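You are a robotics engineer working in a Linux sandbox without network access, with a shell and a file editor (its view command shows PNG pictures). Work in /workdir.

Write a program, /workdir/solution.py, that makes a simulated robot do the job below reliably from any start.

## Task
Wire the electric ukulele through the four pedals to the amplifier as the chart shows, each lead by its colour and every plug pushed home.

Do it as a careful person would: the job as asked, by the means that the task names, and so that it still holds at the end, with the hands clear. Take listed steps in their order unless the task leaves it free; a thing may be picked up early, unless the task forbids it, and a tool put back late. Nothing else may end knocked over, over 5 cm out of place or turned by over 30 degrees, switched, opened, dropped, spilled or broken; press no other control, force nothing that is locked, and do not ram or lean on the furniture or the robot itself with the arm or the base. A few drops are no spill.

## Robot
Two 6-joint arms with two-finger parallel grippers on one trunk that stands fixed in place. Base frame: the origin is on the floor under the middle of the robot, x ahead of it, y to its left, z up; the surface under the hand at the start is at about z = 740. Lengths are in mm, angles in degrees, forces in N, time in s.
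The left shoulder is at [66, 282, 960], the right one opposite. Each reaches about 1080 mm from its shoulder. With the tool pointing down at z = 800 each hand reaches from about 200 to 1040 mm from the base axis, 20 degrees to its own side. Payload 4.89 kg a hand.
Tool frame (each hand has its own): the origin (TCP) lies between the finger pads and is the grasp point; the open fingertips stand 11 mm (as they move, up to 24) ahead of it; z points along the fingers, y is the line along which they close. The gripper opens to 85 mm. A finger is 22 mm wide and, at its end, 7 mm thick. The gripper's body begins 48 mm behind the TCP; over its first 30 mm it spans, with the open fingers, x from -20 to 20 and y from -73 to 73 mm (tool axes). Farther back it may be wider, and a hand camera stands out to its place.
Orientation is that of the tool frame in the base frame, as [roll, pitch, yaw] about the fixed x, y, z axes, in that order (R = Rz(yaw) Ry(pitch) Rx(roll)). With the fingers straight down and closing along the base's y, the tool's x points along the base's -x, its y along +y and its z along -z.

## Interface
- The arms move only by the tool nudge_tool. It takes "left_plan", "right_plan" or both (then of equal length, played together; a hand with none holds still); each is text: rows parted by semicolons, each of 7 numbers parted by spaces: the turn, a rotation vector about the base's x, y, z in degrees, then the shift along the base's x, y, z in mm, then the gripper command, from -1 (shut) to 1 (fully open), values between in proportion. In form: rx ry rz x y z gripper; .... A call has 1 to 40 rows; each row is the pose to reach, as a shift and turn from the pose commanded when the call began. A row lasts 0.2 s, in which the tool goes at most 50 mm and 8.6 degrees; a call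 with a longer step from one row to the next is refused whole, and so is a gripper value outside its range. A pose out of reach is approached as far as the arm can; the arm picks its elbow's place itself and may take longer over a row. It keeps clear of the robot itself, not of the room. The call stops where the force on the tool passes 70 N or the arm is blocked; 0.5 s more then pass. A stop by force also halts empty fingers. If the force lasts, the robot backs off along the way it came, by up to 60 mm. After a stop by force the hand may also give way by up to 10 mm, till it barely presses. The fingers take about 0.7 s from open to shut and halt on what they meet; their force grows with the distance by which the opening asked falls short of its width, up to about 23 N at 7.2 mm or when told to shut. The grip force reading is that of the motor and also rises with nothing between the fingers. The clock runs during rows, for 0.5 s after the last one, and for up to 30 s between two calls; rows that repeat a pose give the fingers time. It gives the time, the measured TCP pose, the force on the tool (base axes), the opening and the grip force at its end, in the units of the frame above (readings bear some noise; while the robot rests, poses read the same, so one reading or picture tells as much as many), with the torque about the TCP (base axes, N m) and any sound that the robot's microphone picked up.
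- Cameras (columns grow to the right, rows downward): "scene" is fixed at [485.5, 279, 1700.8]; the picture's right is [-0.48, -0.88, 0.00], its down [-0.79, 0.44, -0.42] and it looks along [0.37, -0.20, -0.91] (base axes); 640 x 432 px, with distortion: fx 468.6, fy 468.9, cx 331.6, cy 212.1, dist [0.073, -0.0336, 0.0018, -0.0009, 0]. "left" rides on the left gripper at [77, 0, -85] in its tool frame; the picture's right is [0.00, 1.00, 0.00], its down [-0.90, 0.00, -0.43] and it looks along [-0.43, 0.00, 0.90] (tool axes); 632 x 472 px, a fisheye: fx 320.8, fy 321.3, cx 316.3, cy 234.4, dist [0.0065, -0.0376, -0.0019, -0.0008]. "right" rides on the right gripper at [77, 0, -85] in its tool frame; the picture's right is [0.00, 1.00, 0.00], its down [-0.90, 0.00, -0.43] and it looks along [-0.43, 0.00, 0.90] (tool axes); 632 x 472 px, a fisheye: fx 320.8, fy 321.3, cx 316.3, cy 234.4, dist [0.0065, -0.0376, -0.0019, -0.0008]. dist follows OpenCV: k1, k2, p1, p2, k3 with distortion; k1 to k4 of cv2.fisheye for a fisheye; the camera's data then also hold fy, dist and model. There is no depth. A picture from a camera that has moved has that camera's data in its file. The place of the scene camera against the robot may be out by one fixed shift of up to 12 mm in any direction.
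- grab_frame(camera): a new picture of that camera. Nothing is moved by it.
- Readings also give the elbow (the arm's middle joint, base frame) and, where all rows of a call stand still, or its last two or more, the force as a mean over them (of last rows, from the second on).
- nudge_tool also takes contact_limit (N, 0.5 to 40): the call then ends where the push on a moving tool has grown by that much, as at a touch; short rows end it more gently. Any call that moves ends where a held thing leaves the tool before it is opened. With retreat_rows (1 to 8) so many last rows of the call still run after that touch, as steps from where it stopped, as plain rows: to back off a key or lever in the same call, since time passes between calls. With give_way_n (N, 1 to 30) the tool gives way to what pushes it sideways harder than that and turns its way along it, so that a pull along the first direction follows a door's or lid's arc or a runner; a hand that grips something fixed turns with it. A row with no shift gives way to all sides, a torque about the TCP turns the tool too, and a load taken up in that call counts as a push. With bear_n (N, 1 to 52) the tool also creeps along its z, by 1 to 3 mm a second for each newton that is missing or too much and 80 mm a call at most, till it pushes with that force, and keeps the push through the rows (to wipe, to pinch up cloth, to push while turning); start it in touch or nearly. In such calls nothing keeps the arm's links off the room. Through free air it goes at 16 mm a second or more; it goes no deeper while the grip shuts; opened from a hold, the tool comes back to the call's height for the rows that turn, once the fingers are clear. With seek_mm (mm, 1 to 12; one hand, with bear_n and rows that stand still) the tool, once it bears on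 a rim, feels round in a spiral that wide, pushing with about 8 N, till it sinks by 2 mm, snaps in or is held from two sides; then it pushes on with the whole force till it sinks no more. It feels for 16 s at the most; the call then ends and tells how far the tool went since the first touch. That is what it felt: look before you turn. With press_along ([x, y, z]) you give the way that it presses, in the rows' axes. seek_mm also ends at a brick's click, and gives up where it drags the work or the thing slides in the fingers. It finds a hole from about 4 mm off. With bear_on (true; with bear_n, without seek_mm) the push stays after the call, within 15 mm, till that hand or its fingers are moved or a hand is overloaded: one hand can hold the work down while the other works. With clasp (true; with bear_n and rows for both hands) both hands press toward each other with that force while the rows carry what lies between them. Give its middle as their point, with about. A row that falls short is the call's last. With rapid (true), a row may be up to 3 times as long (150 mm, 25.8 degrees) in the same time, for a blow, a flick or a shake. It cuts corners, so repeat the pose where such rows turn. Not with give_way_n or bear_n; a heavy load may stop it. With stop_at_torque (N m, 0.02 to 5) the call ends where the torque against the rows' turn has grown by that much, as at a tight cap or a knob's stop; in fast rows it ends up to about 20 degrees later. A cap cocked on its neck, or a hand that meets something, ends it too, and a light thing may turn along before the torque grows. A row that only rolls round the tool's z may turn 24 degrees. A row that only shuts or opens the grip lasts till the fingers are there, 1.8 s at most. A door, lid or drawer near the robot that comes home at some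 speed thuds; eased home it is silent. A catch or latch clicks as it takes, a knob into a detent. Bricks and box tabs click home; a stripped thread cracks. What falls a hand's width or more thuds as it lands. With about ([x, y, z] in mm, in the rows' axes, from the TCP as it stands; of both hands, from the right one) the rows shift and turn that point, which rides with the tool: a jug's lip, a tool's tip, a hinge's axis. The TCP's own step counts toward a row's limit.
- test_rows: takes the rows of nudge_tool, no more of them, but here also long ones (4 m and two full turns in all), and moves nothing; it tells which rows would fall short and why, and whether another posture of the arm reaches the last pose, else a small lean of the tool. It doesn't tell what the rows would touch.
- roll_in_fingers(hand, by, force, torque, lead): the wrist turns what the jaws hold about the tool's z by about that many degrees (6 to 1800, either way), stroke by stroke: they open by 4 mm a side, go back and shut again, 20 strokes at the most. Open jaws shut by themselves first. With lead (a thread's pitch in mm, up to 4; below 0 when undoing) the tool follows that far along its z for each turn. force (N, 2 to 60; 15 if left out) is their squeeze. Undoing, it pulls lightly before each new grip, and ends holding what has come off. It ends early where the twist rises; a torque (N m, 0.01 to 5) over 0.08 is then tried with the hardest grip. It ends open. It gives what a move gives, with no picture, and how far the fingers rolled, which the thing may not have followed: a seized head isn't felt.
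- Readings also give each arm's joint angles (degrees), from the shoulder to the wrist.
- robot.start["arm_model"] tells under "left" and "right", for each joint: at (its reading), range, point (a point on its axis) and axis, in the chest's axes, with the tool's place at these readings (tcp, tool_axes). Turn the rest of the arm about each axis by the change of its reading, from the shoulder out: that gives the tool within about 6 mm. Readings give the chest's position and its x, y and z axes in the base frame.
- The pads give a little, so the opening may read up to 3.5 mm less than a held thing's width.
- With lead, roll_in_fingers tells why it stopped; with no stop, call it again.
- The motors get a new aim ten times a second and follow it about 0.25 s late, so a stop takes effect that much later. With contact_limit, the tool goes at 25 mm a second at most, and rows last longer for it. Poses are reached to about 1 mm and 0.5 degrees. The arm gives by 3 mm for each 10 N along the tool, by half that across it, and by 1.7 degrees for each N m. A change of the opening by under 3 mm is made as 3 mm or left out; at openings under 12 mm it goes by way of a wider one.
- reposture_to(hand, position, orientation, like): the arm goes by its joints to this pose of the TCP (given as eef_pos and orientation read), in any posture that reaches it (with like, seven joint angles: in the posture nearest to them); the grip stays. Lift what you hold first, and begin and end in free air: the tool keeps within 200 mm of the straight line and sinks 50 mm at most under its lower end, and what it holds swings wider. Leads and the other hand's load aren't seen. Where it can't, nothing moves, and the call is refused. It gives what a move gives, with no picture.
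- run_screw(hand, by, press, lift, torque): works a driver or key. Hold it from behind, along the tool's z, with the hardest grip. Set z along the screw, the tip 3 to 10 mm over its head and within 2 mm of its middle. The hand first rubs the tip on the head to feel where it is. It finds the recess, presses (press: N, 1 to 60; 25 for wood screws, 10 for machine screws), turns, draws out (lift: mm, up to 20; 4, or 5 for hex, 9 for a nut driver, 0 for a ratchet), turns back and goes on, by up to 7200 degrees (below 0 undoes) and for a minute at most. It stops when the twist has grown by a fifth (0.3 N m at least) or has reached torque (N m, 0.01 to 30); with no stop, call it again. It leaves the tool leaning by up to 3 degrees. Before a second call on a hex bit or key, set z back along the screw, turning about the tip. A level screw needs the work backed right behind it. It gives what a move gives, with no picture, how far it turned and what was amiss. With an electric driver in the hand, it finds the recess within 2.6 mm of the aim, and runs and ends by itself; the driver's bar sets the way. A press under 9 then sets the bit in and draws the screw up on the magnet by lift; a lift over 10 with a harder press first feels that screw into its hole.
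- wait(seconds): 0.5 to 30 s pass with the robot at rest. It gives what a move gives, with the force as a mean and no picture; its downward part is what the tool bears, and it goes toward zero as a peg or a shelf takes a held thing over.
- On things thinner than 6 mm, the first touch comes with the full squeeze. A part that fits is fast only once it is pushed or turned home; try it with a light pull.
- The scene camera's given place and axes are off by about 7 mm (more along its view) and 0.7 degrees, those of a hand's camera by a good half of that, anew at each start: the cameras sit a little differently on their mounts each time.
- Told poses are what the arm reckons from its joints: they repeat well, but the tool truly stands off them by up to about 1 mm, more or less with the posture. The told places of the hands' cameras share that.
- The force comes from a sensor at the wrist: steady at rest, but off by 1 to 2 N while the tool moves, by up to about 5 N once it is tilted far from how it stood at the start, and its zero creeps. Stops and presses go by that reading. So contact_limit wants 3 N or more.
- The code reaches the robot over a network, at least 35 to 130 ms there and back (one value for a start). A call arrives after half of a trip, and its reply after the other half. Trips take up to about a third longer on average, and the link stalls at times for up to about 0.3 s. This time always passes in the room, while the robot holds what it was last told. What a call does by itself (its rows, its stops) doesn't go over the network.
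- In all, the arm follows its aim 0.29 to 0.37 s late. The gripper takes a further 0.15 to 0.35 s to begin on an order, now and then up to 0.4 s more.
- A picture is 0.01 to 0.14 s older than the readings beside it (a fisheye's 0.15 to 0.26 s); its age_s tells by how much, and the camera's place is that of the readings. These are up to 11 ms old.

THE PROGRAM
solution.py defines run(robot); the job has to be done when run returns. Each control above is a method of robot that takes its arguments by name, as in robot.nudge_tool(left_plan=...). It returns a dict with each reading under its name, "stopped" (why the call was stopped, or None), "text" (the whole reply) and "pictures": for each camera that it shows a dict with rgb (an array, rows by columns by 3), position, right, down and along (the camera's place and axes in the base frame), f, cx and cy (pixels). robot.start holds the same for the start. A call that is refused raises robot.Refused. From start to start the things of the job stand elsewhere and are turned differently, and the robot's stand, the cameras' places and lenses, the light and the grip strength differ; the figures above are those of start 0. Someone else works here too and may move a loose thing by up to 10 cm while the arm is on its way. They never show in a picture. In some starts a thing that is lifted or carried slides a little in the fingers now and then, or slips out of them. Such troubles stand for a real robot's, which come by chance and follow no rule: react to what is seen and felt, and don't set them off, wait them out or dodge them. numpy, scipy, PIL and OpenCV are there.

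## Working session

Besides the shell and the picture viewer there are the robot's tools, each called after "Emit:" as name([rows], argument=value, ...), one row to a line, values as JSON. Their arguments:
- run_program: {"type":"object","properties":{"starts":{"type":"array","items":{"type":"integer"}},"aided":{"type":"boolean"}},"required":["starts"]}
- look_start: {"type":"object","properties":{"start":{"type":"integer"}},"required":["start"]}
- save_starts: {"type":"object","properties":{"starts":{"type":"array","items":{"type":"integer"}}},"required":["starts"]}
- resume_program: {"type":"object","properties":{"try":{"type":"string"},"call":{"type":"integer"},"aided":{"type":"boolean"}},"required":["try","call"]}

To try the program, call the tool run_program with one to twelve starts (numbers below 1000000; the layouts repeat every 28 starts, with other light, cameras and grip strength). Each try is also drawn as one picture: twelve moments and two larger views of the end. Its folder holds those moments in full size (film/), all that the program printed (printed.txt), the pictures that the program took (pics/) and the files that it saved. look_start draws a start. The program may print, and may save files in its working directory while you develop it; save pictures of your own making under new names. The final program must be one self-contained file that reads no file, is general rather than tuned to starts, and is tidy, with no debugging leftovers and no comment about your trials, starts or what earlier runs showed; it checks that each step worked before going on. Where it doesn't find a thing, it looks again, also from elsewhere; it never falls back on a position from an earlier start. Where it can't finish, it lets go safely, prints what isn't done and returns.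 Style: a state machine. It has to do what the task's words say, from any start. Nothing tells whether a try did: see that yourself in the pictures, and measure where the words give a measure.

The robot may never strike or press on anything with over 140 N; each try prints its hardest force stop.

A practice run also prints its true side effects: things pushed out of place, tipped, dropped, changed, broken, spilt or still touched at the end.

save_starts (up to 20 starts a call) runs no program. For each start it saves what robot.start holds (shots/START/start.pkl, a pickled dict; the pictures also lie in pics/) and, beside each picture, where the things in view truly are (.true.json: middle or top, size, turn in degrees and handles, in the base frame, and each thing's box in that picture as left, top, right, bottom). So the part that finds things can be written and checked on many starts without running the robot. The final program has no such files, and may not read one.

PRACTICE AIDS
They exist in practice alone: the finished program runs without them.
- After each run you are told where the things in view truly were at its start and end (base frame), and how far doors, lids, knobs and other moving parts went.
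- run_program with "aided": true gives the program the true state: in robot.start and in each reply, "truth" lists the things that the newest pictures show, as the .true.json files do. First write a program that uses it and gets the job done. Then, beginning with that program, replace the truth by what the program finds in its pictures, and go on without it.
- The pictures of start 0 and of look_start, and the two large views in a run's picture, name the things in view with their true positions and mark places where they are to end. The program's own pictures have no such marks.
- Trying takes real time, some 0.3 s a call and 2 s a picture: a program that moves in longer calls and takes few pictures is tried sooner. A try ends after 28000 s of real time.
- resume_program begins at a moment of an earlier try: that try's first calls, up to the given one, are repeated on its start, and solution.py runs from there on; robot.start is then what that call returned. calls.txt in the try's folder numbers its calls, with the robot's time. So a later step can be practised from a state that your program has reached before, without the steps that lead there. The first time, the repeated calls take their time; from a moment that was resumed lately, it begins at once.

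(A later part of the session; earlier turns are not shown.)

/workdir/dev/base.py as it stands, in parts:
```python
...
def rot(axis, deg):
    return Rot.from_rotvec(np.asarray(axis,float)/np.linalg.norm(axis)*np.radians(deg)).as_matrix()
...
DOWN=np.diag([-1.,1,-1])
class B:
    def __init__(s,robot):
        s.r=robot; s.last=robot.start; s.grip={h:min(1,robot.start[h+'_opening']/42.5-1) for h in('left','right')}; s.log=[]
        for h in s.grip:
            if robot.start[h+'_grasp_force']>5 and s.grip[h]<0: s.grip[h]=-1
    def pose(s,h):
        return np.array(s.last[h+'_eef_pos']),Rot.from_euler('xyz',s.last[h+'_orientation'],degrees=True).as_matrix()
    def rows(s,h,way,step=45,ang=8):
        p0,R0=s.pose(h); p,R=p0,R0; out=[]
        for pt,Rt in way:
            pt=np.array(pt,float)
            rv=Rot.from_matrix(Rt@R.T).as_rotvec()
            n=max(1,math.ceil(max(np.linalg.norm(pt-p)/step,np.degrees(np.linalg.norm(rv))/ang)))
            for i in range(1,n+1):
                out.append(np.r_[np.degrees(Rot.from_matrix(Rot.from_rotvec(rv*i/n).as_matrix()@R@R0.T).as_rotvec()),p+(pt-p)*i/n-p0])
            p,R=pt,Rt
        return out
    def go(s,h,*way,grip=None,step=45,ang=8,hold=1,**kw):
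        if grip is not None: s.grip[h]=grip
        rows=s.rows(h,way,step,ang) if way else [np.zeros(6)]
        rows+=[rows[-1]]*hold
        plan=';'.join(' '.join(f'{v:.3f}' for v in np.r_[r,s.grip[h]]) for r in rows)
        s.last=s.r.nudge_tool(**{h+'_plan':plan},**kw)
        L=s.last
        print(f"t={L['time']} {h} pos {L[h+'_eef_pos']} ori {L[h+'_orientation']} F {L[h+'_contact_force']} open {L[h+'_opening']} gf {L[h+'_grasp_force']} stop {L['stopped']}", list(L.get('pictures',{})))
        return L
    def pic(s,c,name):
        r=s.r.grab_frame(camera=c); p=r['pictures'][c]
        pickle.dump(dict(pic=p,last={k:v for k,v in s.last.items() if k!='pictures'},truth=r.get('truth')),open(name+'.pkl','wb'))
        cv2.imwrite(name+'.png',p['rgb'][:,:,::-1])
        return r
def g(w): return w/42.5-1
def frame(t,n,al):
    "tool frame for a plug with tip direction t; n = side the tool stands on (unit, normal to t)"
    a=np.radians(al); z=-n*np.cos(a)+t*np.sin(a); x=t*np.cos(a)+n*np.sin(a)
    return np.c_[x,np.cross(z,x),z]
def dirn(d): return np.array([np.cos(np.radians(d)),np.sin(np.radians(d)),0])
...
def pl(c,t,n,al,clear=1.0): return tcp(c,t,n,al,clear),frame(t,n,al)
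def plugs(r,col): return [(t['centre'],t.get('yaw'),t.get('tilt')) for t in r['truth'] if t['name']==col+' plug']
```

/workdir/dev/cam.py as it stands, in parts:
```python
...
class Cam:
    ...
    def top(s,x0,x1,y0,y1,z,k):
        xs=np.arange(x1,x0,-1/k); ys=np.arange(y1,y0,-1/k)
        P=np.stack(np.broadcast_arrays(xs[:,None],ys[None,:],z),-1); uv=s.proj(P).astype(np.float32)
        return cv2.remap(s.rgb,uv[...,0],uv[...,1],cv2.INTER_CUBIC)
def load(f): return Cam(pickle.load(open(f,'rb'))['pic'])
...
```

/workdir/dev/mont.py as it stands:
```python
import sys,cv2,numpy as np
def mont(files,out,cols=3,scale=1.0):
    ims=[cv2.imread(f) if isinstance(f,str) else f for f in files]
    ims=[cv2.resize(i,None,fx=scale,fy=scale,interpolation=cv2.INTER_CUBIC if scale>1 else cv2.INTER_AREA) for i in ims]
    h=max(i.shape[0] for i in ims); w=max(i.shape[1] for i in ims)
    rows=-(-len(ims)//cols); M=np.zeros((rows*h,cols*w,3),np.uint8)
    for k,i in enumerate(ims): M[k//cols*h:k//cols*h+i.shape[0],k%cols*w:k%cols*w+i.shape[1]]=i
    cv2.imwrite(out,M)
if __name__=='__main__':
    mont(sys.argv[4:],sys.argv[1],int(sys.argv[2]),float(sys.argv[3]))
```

Emit:
resume_program(try="runs/006_start3", call=19, aided=true)

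```text
start 3: the program ran to its end; ended at 59 s after 26 calls; force stops 1, the hardest at 70 N; side effects: none; picture: runs/007_start3/film.png
truly, at the start (base frame, mm): red lead middle [974.0, 7.0, 743.0]; red plug middle [866.0, 40.0, 747.0], turned -98.0 degrees; red plug middle [858.0, -10.0, 747.0], turned -98.0 degrees; yellow lead middle [945.0, 390.0, 743.0]; yellow plug middle [832.0, 360.0, 747.0], turned -63.0 degrees; yellow plug middle [855.0, 315.0, 747.0], turned -63.0 degrees; green lead middle [977.0, -111.0, 743.0]; green plug middle [869.0, -62.0, 747.0], turned -102.0 degrees; green plug middle [859.0, -112.0, 747.0], turned -102.0 degrees; blue lead middle [937.0, 230.0, 743.0]; blue plug middle [820.0, 239.0, 747.0], turned -82.0 degrees; blue plug middle [827.0, 190.0, 747.0], turned -82.0 degrees; white lead middle [937.0, 116.0, 743.0]; white plug middle [823.0, 145.0, 747.0], turned -92.0 degrees; white plug middle [821.0, 95.0, 747.0], turned -92.0 degrees; practice amplifier middle [691.0, -248.0, 795.0], turned -86.0 degrees
truly, at the end (base frame, mm): red lead middle [974.0, 7.0, 743.0]; red plug middle [866.0, 40.0, 747.0], turned -98.0 degrees; red plug middle [858.0, -10.0, 747.0], turned -98.0 degrees; yellow lead middle [945.0, 390.0, 743.0]; yellow plug middle [832.0, 360.0, 747.0], turned -63.0 degrees; yellow plug middle [855.0, 315.0, 747.0], turned -63.0 degrees; green lead middle [977.0, -111.0, 743.0]; green plug middle [869.0, -62.0, 747.0], turned -102.0 degrees; green plug middle [859.0, -112.0, 747.0], turned -102.0 degrees; blue lead middle [778.0, 98.0, 802.0]; blue plug middle [819.0, 215.0, 747.0], turned 173.0 degrees; blue plug middle [713.0, 147.0, 796.0], turned -147.0 degrees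; white lead middle [937.0, 116.0, 743.0]; white plug middle [823.0, 145.0, 747.0], turned -92.0 degrees; white plug middle [821.0, 95.0, 747.0], turned -92.0 degrees; practice amplifier middle [691.0, -248.0, 795.0], turned -86.0 degrees
 None []
     [0.43, 0.67, 0.14] [] [([819.0, 215.0, 747.0], 174.0, 88), ([714.0, 147.0, 796.0], -145.0, 1)] {'stopped': None, 'time': 43.1}
d 32 t=44.6 right pos [707.7, 142.8, 819.7] ori [-180.0, 30.1, -140.4] F [-30.4, 6.5, 27.7] open 14.3 gf 32.4 stop None []
     [0.51, 0.72, 0.22] [] [([819.0, 215.0, 747.0], 174.0, 88), ([714.0, 147.0, 796.0], -146.0, 1)] {'stopped': None, 'time': 44.6}
d 34 t=46.4 right pos [708.0, 142.7, 819.5] ori [179.7, 30.4, -140.0] F [-34.8, 6.9, 37.3] open 14.3 gf 33.1 stop None []
     [0.55, 0.71, 0.24] [] [([819.0, 215.0, 747.0], 174.0, 88), ([714.0, 147.0, 796.0], -146.0, 2)] {'stopped': None, 'time': 46.4}
d 36 t=47.6 right pos [708.1, 143.1, 818.0] ori [179.8, 30.7, -139.8] F [-5.6, -1.4, 1.7] open 14.3 gf 32.7 stop stopped in row 4 (right hand): the force on the tool passed its limit at 70 N (the readings are from after the stop); the commanded pose is now the measured one []
     [0.06, -0.03, 0.01] [] [([819.0, 215.0, 747.0], 173.0, 88), ([714.0, 147.0, 796.0], -146.0, 2)] {'stopped': 'stopped in row 4 (right hand): the force on the tool passed its limit at 70 N (the readings are from after the stop); the commanded pose is now the measured one', 'time': 47.6, 'stops so far': '1, the hardest at 70 N'}
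d 38 t=49.5 right pos [708.1, 143.3, 818.0] ori [179.8, 30.5, -140.0] F [-9.3, -2.0, 16.1] open 14.3 gf 33.1 stop None []
     [0.06, 0.06, 0.05] [] [([819.0, 215.0, 747.0], 173.0, 88), ([714.0, 147.0, 796.0], -146.0, 2)] {'stopped': None, 'time': 49.5, 'stops so far': '1, the hardest at 70 N'}
[([819.0, 215.0, 747.0], 173.0, 88), ([714.0, 147.0, 796.0], -146.0, 2)]
t=51.0 right pos [708.3, 143.4, 818.0] ori [179.8, 30.3, -140.1] F [-11.6, 2.2, 17.7] open 14.3 gf 33.6 stop None []
t=53.7 right pos [708.1, 143.4, 818.1] ori [179.9, 30.5, -140.0] F [0.2, -0.5, -0.3] open 35.3 gf 0.1 stop None []
[([819.0, 215.0, 747.0], 173.0, 88), ([713.0, 147.0, 796.0], -147.0, 1)]
t=55.0 right pos [696.2, 128.1, 841.9] ori [-179.9, 29.7, -139.9] F [0.2, -0.2, -1.4] open 35.3 gf 0.1 stop None []
[([819.0, 215.0, 747.0], 173.0, 88), ([713.0, 147.0, 796.0], -147.0, 1)]
t=56.6 right pos [661.3, 104.1, 921.6] ori [179.6, 30.3, -140.1] F [0.2, -0.1, -0.9] open 35.3 gf 0.0 stop None []
[([819.0, 215.0, 747.0], 173.0, 88), ([713.0, 147.0, 796.0], -147.0, 1)]
t=58.8 right pos [600.3, -100.1, 999.4] ori [-179.7, 29.9, -150.1] F [0.0, 0.1, -0.8] open 35.3 gf 0.1 stop None []
[([819.0, 215.0, 747.0], 173.0, 88), ([713.0, 147.0, 796.0], -147.0, 1)]
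```

```bash
cd /workdir; D=$(ls -d runs/*|tail -1); echo $D; cat $D/printed.txt | cut -c1-170; python3 dev/mont.py /tmp/v.png 3 1 $D/a{0,1,2,3,4,5}.png
```

```text
runs/007_start3
d -3 t=26.9 right pos [709.1, 142.4, 850.2] ori [-179.9, 29.8, -140.1] F [0.0, -0.3, -0.3] open 14.3 gf 32.9 stop None []
     [0.03, 0.02, -0.01] [] [([819.0, 216.0, 748.0], 165.0, 82), ([716.0, 147.0, 825.0], -142.0, 1)] {'stopped': None, 'time': 26.9}
d 0 t=28.4 right pos [708.6, 142.3, 849.9] ori [-179.6, 30.3, -139.9] F [-1.5, -1.3, 4.8] open 14.3 gf 32.8 stop None []
     [0.01, 0.03, 0.0] [] [([819.0, 216.0, 748.0], 165.0, 82), ([715.0, 147.0, 825.0], -142.0, 0)] {'stopped': None, 'time': 28.4}
d 3 t=30.1 right pos [708.9, 142.1, 849.8] ori [180.0, 30.3, -139.8] F [-3.0, -1.9, 12.7] open 14.3 gf 33.0 stop None []
     [0.0, 0.05, 0.0] [] [([819.0, 216.0, 748.0], 165.0, 82), ([715.0, 146.0, 825.0], -141.0, 1)] {'stopped': None, 'time': 30.1}
d 6 t=32.1 right pos [709.0, 142.8, 849.7] ori [179.8, 30.4, -139.9] F [-5.9, -2.8, 27.7] open 14.3 gf 33.1 stop None []
     [0.02, 0.15, -0.02] [] [([819.0, 216.0, 748.0], 165.0, 82), ([716.0, 147.0, 825.0], -142.0, 1)] {'stopped': None, 'time': 32.1}
d 10 t=34.2 right pos [707.5, 143.1, 831.3] ori [179.9, 30.2, -140.1] F [-6.6, 0.5, 15.9] open 14.3 gf 33.3 stop None []
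     [0.25, 0.03, 0.06] [] [([819.0, 215.0, 747.0], 177.0, 90), ([714.0, 147.0, 808.0], -144.0, 1)] {'stopped': None, 'time': 34.2}
d 15 t=35.6 right pos [707.9, 143.1, 831.4] ori [179.6, 29.6, -139.9] F [-9.9, 2.8, 14.6] open 14.3 gf 32.7 stop None []
     [0.33, 0.0, 0.05] [] [([819.0, 215.0, 747.0], 177.0, 90), ([714.0, 147.0, 808.0], -144.0, 2)] {'stopped': None, 'time': 35.6}
d 20 t=37.1 right pos [707.8, 143.0, 831.2] ori [179.6, 29.9, -140.1] F [-14.2, 3.1, 21.6] open 14.3 gf 32.6 stop None []
     [0.35, 0.25, 0.07] [] [([819.0, 215.0, 747.0], 177.0, 90), ([714.0, 147.0, 807.0], -144.0, 2)] {'stopped': None, 'time': 37.1}
d 23 t=38.9 right pos [707.6, 143.1, 821.8] ori [179.7, 29.9, -140.0] F [-17.1, 4.8, 16.9] open 14.3 gf 32.7 stop None []
     [0.35, 0.21, 0.1] [] [([819.0, 215.0, 747.0], 174.0, 88), ([713.0, 147.0, 798.0], -145.0, 1)] {'stopped': None, 'time': 38.9}
d 26 t=40.2 right pos [707.7, 142.8, 819.7] ori [179.7, 29.9, -140.2] F [-18.4, 6.8, 15.2] open 14.3 gf 33.5 stop None []
     [0.4, 0.42, 0.12] ['heard'] [([819.0, 215.0, 747.0], 174.0, 88), ([714.0, 147.0, 796.0], -145.0, 1)] {'stopped': None, 'time': 40.2, 'heard': 'snap'}
d 28 t=41.5 right pos [707.7, 142.8, 819.7] ori [179.9, 29.8, -139.9] F [-23.5, 5.4, 15.5] open 14.3 gf 32.8 stop None []
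     [0.47, 0.61, 0.11] [] [([819.0, 215.0, 747.0], 174.0, 88), ([714.0, 147.0, 796.0], -145.0, 1)] {'stopped': None, 'time': 41.5}
d 30 t=43.1 right pos [707.8, 142.7, 819.7] ori [179.8, 29.9, -139.8] F [-26.9, 6.4, 19.4] open 14.3 gf 32.9 stop None []
     [0.43, 0.67, 0.14] [] [([819.0, 215.0, 747.0], 174.0, 88), ([714.0, 147.0, 796.0], -145.0, 1)] {'stopped': None, 'time': 43.1}
d 32 t=44.6 right pos [707.7, 142.8, 819.7] ori [-180.0, 30.1, -140.4] F [-30.4, 6.5, 27.7] open 14.3 gf 32.4 stop None []
     [0.51, 0.72, 0.22] [] [([819.0, 215.0, 747.0], 174.0, 88), ([714.0, 147.0, 796.0], -146.0, 1)] {'stopped': None, 'time': 44.6}
d 34 t=46.4 right pos [708.0, 142.7, 819.5] ori [179.7, 30.4, -140.0] F [-34.8, 6.9, 37.3] open 14.3 gf 33.1 stop None []
     [0.55, 0.71, 0.24] [] [([819.0, 215.0, 747.0], 174.0, 88), ([714.0, 147.0, 796.0], -146.0, 2)] {'stopped': None, 'time': 46.4}
d 36 t=47.6 right pos [708.1, 143.1, 818.0] ori [179.8, 30.7, -139.8] F [-5.6, -1.4, 1.7] open 14.3 gf 32.7 stop stopped in row 4 (right hand): the force on the tool pass
     [0.06, -0.03, 0.01] [] [([819.0, 215.0, 747.0], 173.0, 88), ([714.0, 147.0, 796.0], -146.0, 2)] {'stopped': 'stopped in row 4 (right hand): the force on the tool pas
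d 38 t=49.5 right pos [708.1, 143.3, 818.0] ori [179.8, 30.5, -140.0] F [-9.3, -2.0, 16.1] open 14.3 gf 33.1 stop None []
     [0.06, 0.06, 0.05] [] [([819.0, 215.0, 747.0], 173.0, 88), ([714.0, 147.0, 796.0], -146.0, 2)] {'stopped': None, 'time': 49.5, 'stops so far': '1, the hardest at 70 
[([819.0, 215.0, 747.0], 173.0, 88), ([714.0, 147.0, 796.0], -146.0, 2)]
t=51.0 right pos [708.3, 143.4, 818.0] ori [179.8, 30.3, -140.1] F [-11.6, 2.2, 17.7] open 14.3 gf 33.6 stop None []
t=53.7 right pos [708.1, 143.4, 818.1] ori [179.9, 30.5, -140.0] F [0.2, -0.5, -0.3] open 35.3 gf 0.1 stop None []
[([819.0, 215.0, 747.0], 173.0, 88), ([713.0, 147.0, 796.0], -147.0, 1)]
t=55.0 right pos [696.2, 128.1, 841.9] ori [-179.9, 29.7, -139.9] F [0.2, -0.2, -1.4] open 35.3 gf 0.1 stop None []
[([819.0, 215.0, 747.0], 173.0, 88), ([713.0, 147.0, 796.0], -147.0, 1)]
t=56.6 right pos [661.3, 104.1, 921.6] ori [179.6, 30.3, -140.1] F [0.2, -0.1, -0.9] open 35.3 gf 0.0 stop None []
[([819.0, 215.0, 747.0], 173.0, 88), ([713.0, 147.0, 796.0], -147.0, 1)]
t=58.8 right pos [600.3, -100.1, 999.4] ori [-179.7, 29.9, -150.1] F [0.0, 0.1, -0.8] open 35.3 gf 0.1 stop None []
[([819.0, 215.0, 747.0], 173.0, 88), ([713.0, 147.0, 796.0], -147.0, 1)]
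```

View /tmp/v.png

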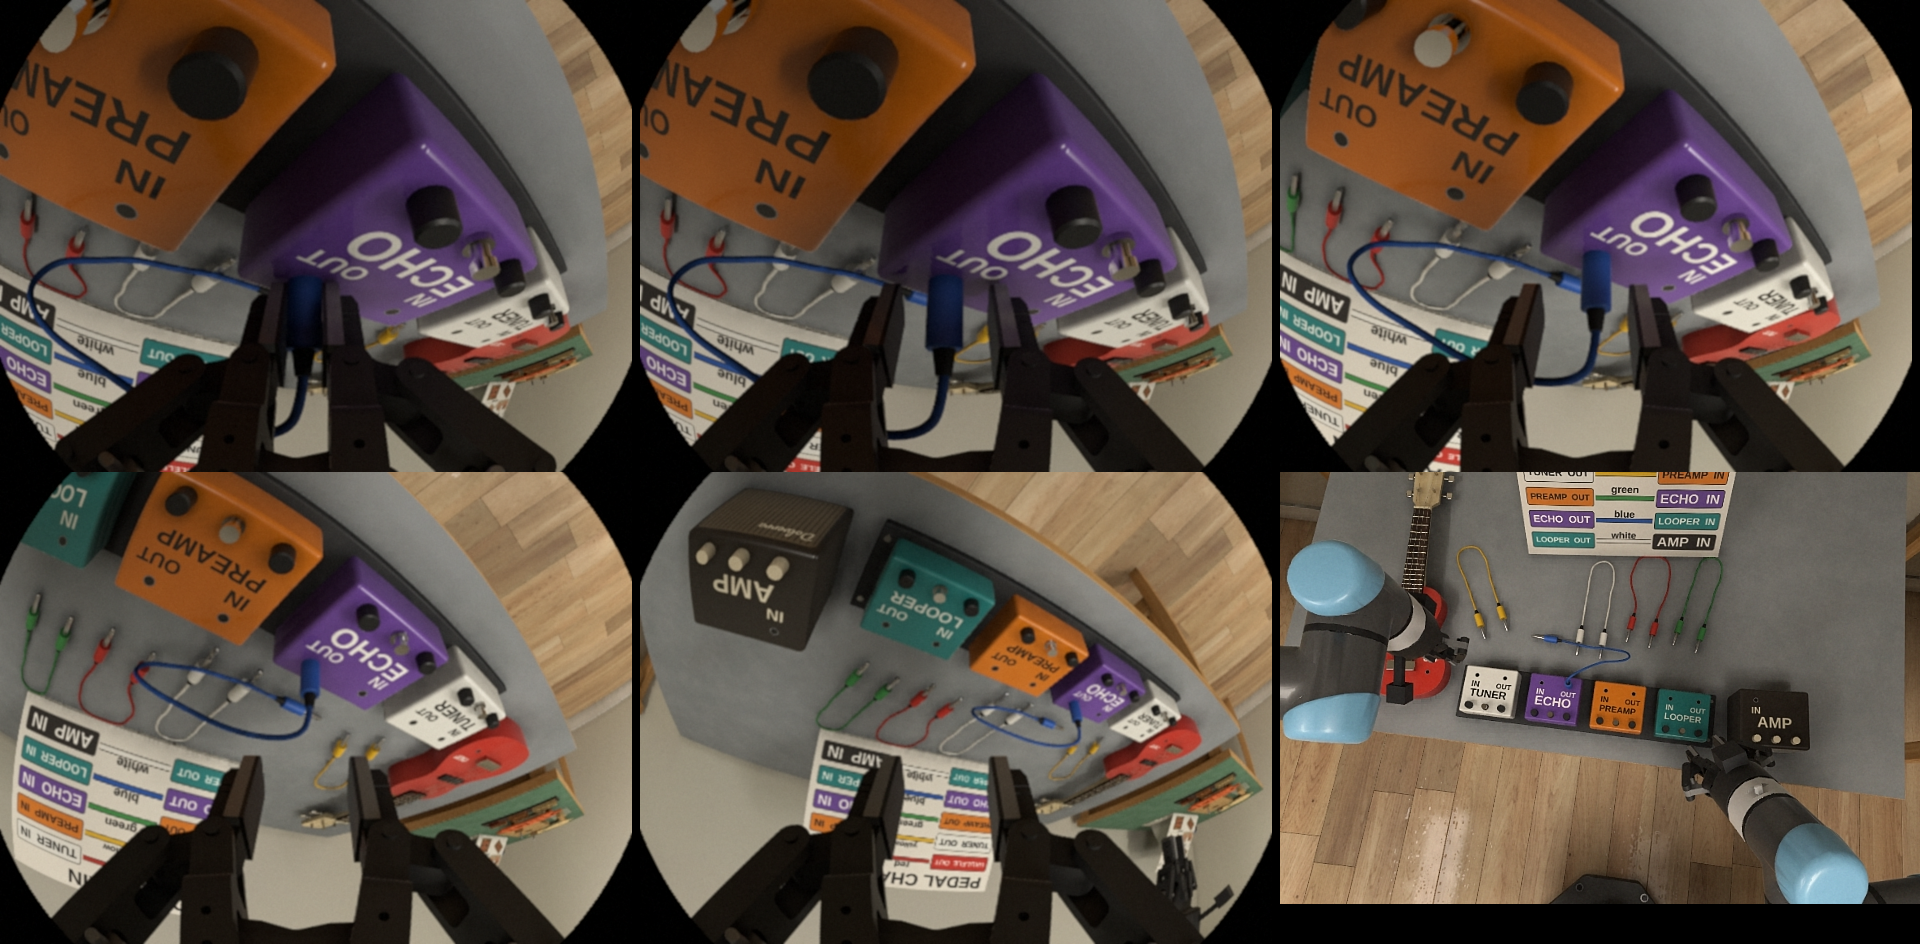

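```bash
cd /workdir; python3 - <<'E'
s=open('dev/base.py').read()
s=s.replace("p0,R0=s.pose(h); p,R=p0,R0; out=[]","p0,R0=s.cmd.get(h) or s.pose(h); p,R=p0,R0; out=[]")
s=s.replace("s.log=[]","s.log=[]; s.cmd={}")
s=s.replace("        L=s.last\n","        L=s.last\n        if way: s.cmd[h]=(np.array(way[-1][0],float),way[-1][1])\n        if L['stopped'] or 'bear_n' in kw: s.cmd[h]=None\n")
s=s.replace('''print(f"t={L['time']}''','''if s.v or L['stopped'] or 'heard' in L: print(L.get('heard',''),f"t={L['time']}''').replace("class B:\n","class B:\n    v=False\n")
s+='''
def pinpick(b,h,cen,yaw,al=0):
    t=dirn(yaw-90); pin=np.array([cen[0],cen[1],747.])+21*t
    def q(dz):
        R=frame(t,Z,al); a=np.radians(al); return pin+Z*(dz+23.5*np.cos(a)+11*np.sin(a)-6)-t*17*np.sin(a),R
    b.go(h,q(200),q(25),grip=g(25)); b.go(h,q(0),step=10); b.go(h,grip=-1,hold=3); b.go(h,q(100),step=25)
    print('pick',b.last[h+'_opening'])
def hand(b,A,c2,az=135,dip=45,AL=60):
    Bh='right' if A=='left' else 'left'; sg=1 if A=='left' else -1; c2=np.array(c2,float)
    d=np.radians(dip); t2=dirn(sg*az)*np.cos(d)-Z*np.sin(d); nA=dirn(sg*az)*np.sin(d)+Z*np.cos(d)
    b.go(A,pl(c2+32*t2,t2,nA,0),step=25)
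    n=rot(t2,-90*sg)@nA; RB=frame(t2,n,AL); pB=c2-14.26*RB[:,2]
    b.go(Bh,(pB-130*RB[:,2],RB),(pB-50*RB[:,2],RB),grip=g(40)); b.go(Bh,(pB,RB),step=15)
    b.go(Bh,grip=-1,hold=3); b.go(A,grip=g(30),hold=3)
    p,R=b.pose(A); b.go(A,(p-60*R[:,2],R),([700,sg*450,1050],DOWN))
    print('hand',b.last[Bh+'_opening'])
def insert(b,h,s,az,name,AL=60):
    s=np.array(s,float); RB=frame(-Z,dirn(az),AL); P=lambda d:(s+Z*(45-d)-14.26*RB[:,2],RB)
    b.go(h,P(-70),P(-8),step=20); r=b.pic(h,name+'a'); print([(t['centre'],t['tilt']) for t in r['truth'] if 'plug' in t['name'] and t['centre'][2]>815])
    L=b.go(h,hold=3,bear_n=22,seek_mm=4,press_along=[0,0,-1]); print(L['text'].split('time:')[0], {k:v for k,v in L.items() if not any(w in k for w in('left','right','chest','text','truth','pictures'))},L[h+'_eef_pos'],L[h+'_contact_force'])
    b.go(h,grip=g(35),hold=3)
    p,R=b.pose(h); b.go(h,(p-60*R[:,2],R),(p-60*R[:,2]+[-80,0,80],R)); b.pic(h,name+'b')
    sg=1 if h=='left' else -1
    b.go(h,([560,sg*300,1050],DOWN)); return b.pic('scene',name+'c')
'''
open('dev/base.py','w').write(s)
E
cat > /tmp/exp.py <<'E'
def run(robot):
    b=B(robot)
    pinpick(b,'left',(819,215),173); hand(b,'left',(790,100,950)); r=insert(b,'right',(713.5,-57,792),-160,'a')
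    p=sorted(plugs(r,'yellow')); print(p)
    pinpick(b,'left',p[0][0],p[0][1]); hand(b,'left',(790,260,950)); r=insert(b,'right',(713.5,277,792),-140,'b')
    p=[q for q in plugs(r,'yellow') if q[0][2]<770]; print(p)
E
cat dev/base.py /tmp/exp.py > solution.py
```

```text
(no output)
```

Emit:
resume_program(try="runs/007_start3", call=45, aided=true)

```text
start 3: the program ran to its end; ended at 138 s after 36 calls; force stops 1, the hardest at 70 N; side effects: none; picture: runs/008_start3/film.png
truly, at the start (base frame, mm): red lead middle [974.0, 7.0, 743.0]; red plug middle [866.0, 40.0, 747.0], turned -98.0 degrees; red plug middle [858.0, -10.0, 747.0], turned -98.0 degrees; yellow lead middle [945.0, 390.0, 743.0]; yellow plug middle [832.0, 360.0, 747.0], turned -63.0 degrees; yellow plug middle [855.0, 315.0, 747.0], turned -63.0 degrees; green lead middle [977.0, -111.0, 743.0]; green plug middle [869.0, -62.0, 747.0], turned -102.0 degrees; green plug middle [859.0, -112.0, 747.0], turned -102.0 degrees; blue lead middle [937.0, 230.0, 743.0]; blue plug middle [820.0, 239.0, 747.0], turned -82.0 degrees; blue plug middle [827.0, 190.0, 747.0], turned -82.0 degrees; white lead middle [937.0, 116.0, 743.0]; white plug middle [823.0, 145.0, 747.0], turned -92.0 degrees; white plug middle [821.0, 95.0, 747.0], turned -92.0 degrees; practice amplifier middle [691.0, -248.0, 795.0], turned -86.0 degrees
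truly, at the end (base frame, mm): red lead middle [974.0, 7.0, 743.0]; red plug middle [866.0, 40.0, 747.0], turned -98.0 degrees; red plug middle [858.0, -10.0, 747.0], turned -98.0 degrees; yellow lead middle [738.0, 202.0, 823.0]; yellow plug middle [713.0, 277.0, 796.0], turned -142.0 degrees; yellow plug middle [800.0, 280.0, 748.0], turned -90.0 degrees; green lead middle [977.0, -111.0, 743.0]; green plug middle [869.0, -62.0, 747.0], turned -102.0 degrees; green plug middle [859.0, -112.0, 747.0], turned -102.0 degrees; blue lead middle [712.0, 22.0, 823.0]; blue plug middle [713.0, -57.0, 796.0], turned 140.0 degrees; blue plug middle [713.0, 147.0, 796.0], turned -147.0 degrees; white lead middle [937.0, 116.0, 743.0]; white plug middle [823.0, 145.0, 747.0], turned -92.0 degrees; white plug middle [821.0, 95.0, 747.0], turned -92.0 degrees; practice amplifier middle [691.0, -248.0, 795.0], turned -86.0 degrees
pick 5.9
 t=77.7 right pos [791.5, 88.0, 959.4] ori [131.1, 20.8, -157.0] F [-0.5, -0.3, 1.4] open 14.3 gf 32.9 stop stopped in row 3 (right hand): the held thing left the tool; the commanded pose is now the measured one []
hand 14.0
[([714.0, -57.0, 832.0], 1)]
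snap t=92.3 right pos [703.6, -60.0, 821.5] ori [-179.2, 32.1, -159.7] F [-0.4, -0.1, 1.5] open 14.3 gf 32.5 stop stopped in row 4 (right hand): it sank and bears again, or is held from two sides; the commanded pose is now the measured one []
 {'stopped': 'stopped in row 4 (right hand): it sank and bears again, or is held from two sides; the commanded pose is now the measured one', 'time': 92.3, 'heard': 'snap', 'stops so far': '1, the hardest at 70 N'} [703.6, -60.0, 821.5] [-0.4, -0.1, 1.5]
[([832.0, 360.0, 747.0], -63.0, 90), ([855.0, 315.0, 747.0], -63.0, 90)]
pick 5.9
hand 14.3
[([715.0, 277.0, 833.0], 1)]
snap t=130.6 right pos [706.4, 272.1, 819.9] ori [179.8, 31.3, -139.8] F [-1.1, 0.0, 2.2] open 14.3 gf 32.8 stop stopped in row 4 (right hand): it sank and bears again, or is held from two sides; the commanded pose is now the measured one []
 {'stopped': 'stopped in row 4 (right hand): it sank and bears again, or is held from two sides; the commanded pose is now the measured one', 'time': 130.6, 'heard': 'snap', 'stops so far': '1, the hardest at 70 N'} [706.4, 272.1, 819.9] [-1.1, 0.0, 2.2]
[([800.0, 280.0, 748.0], -90.0, 81)]
```

```bash
cd /workdir; D=$(ls -d runs/*|tail -1); echo $D; tail -1 $D/calls.txt; python3 dev/mont.py /tmp/v.png 3 1 $D/{a,b}{a,b,c}.png
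```

```text
runs/008_start3
81 138.3 s grab_frame
```

View /tmp/v.png

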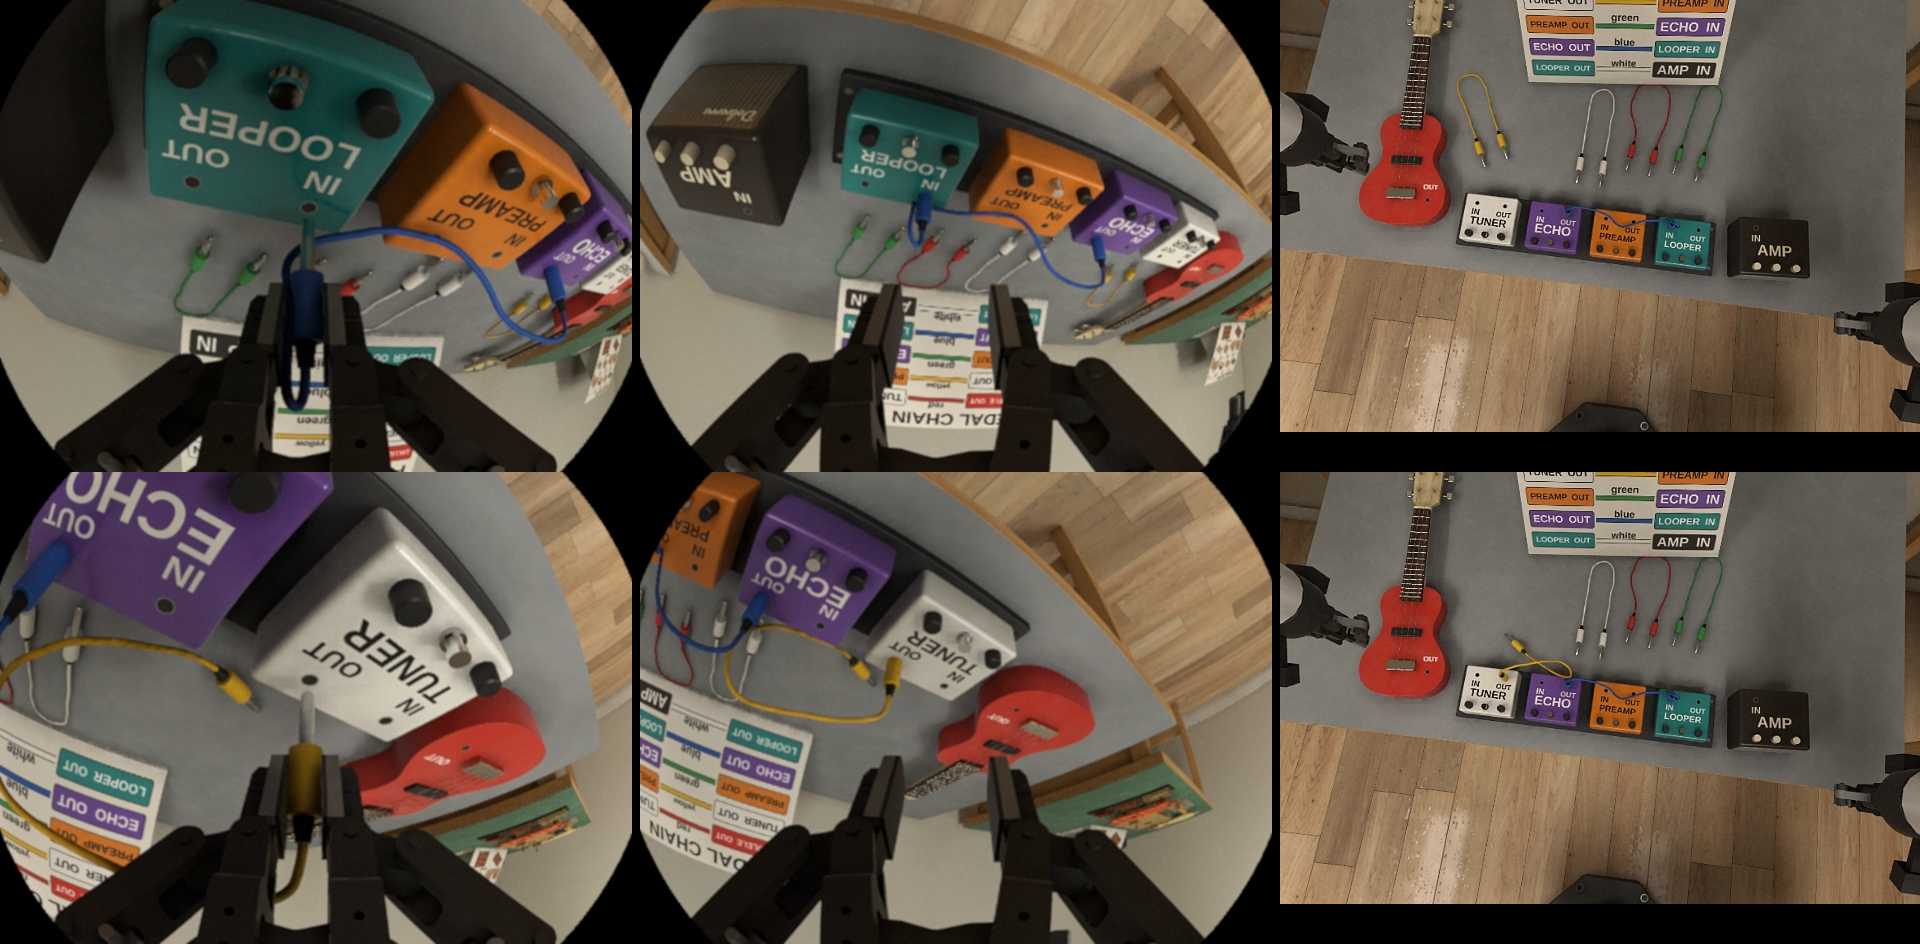

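```bash
cd /workdir; python3 - <<'E'
import sys; sys.path.insert(0,'dev')
from cam import *
from mont import mont
ims=[]
for s in range(28):
    d=pickle.load(open(f'shots/{s}/start.pkl','rb'))
    c=Cam(d['pictures']['scene'])
    im=c.top(500,1300,-620,620,770,0.3)[...,::-1].copy()
    for x in (600,700,800,900,1000,1100): cv2.line(im,(0,int((1300-x)*.3)),(8 if x%200 else 400,int((1300-x)*.3)),(0,255,255),1)
    cv2.line(im,(186,0),(186,240),(0,255,255),1)
    cv2.putText(im,str(s),(5,20),0,.6,(255,255,255),2)
    ims.append(im)
mont(ims,'/tmp/v.png',5)
a=cv2.imread('runs/006_start3/a2.png')[40:340,270:632]; b=cv2.imread('runs/004_start3/c1.png')[230:472,200:400];c=cv2.imread('runs/005_start3/a4.png')[200:400,300:520]
mont([cv2.resize(np.uint8(255*(i/255.)**.5),None,fx=k,fy=k,interpolation=cv2.INTER_CUBIC) for i,k in((a,1.8),(b,2.3),(c,2.7))],'/tmp/w.png',3)
E
```

```text
(no output)
```

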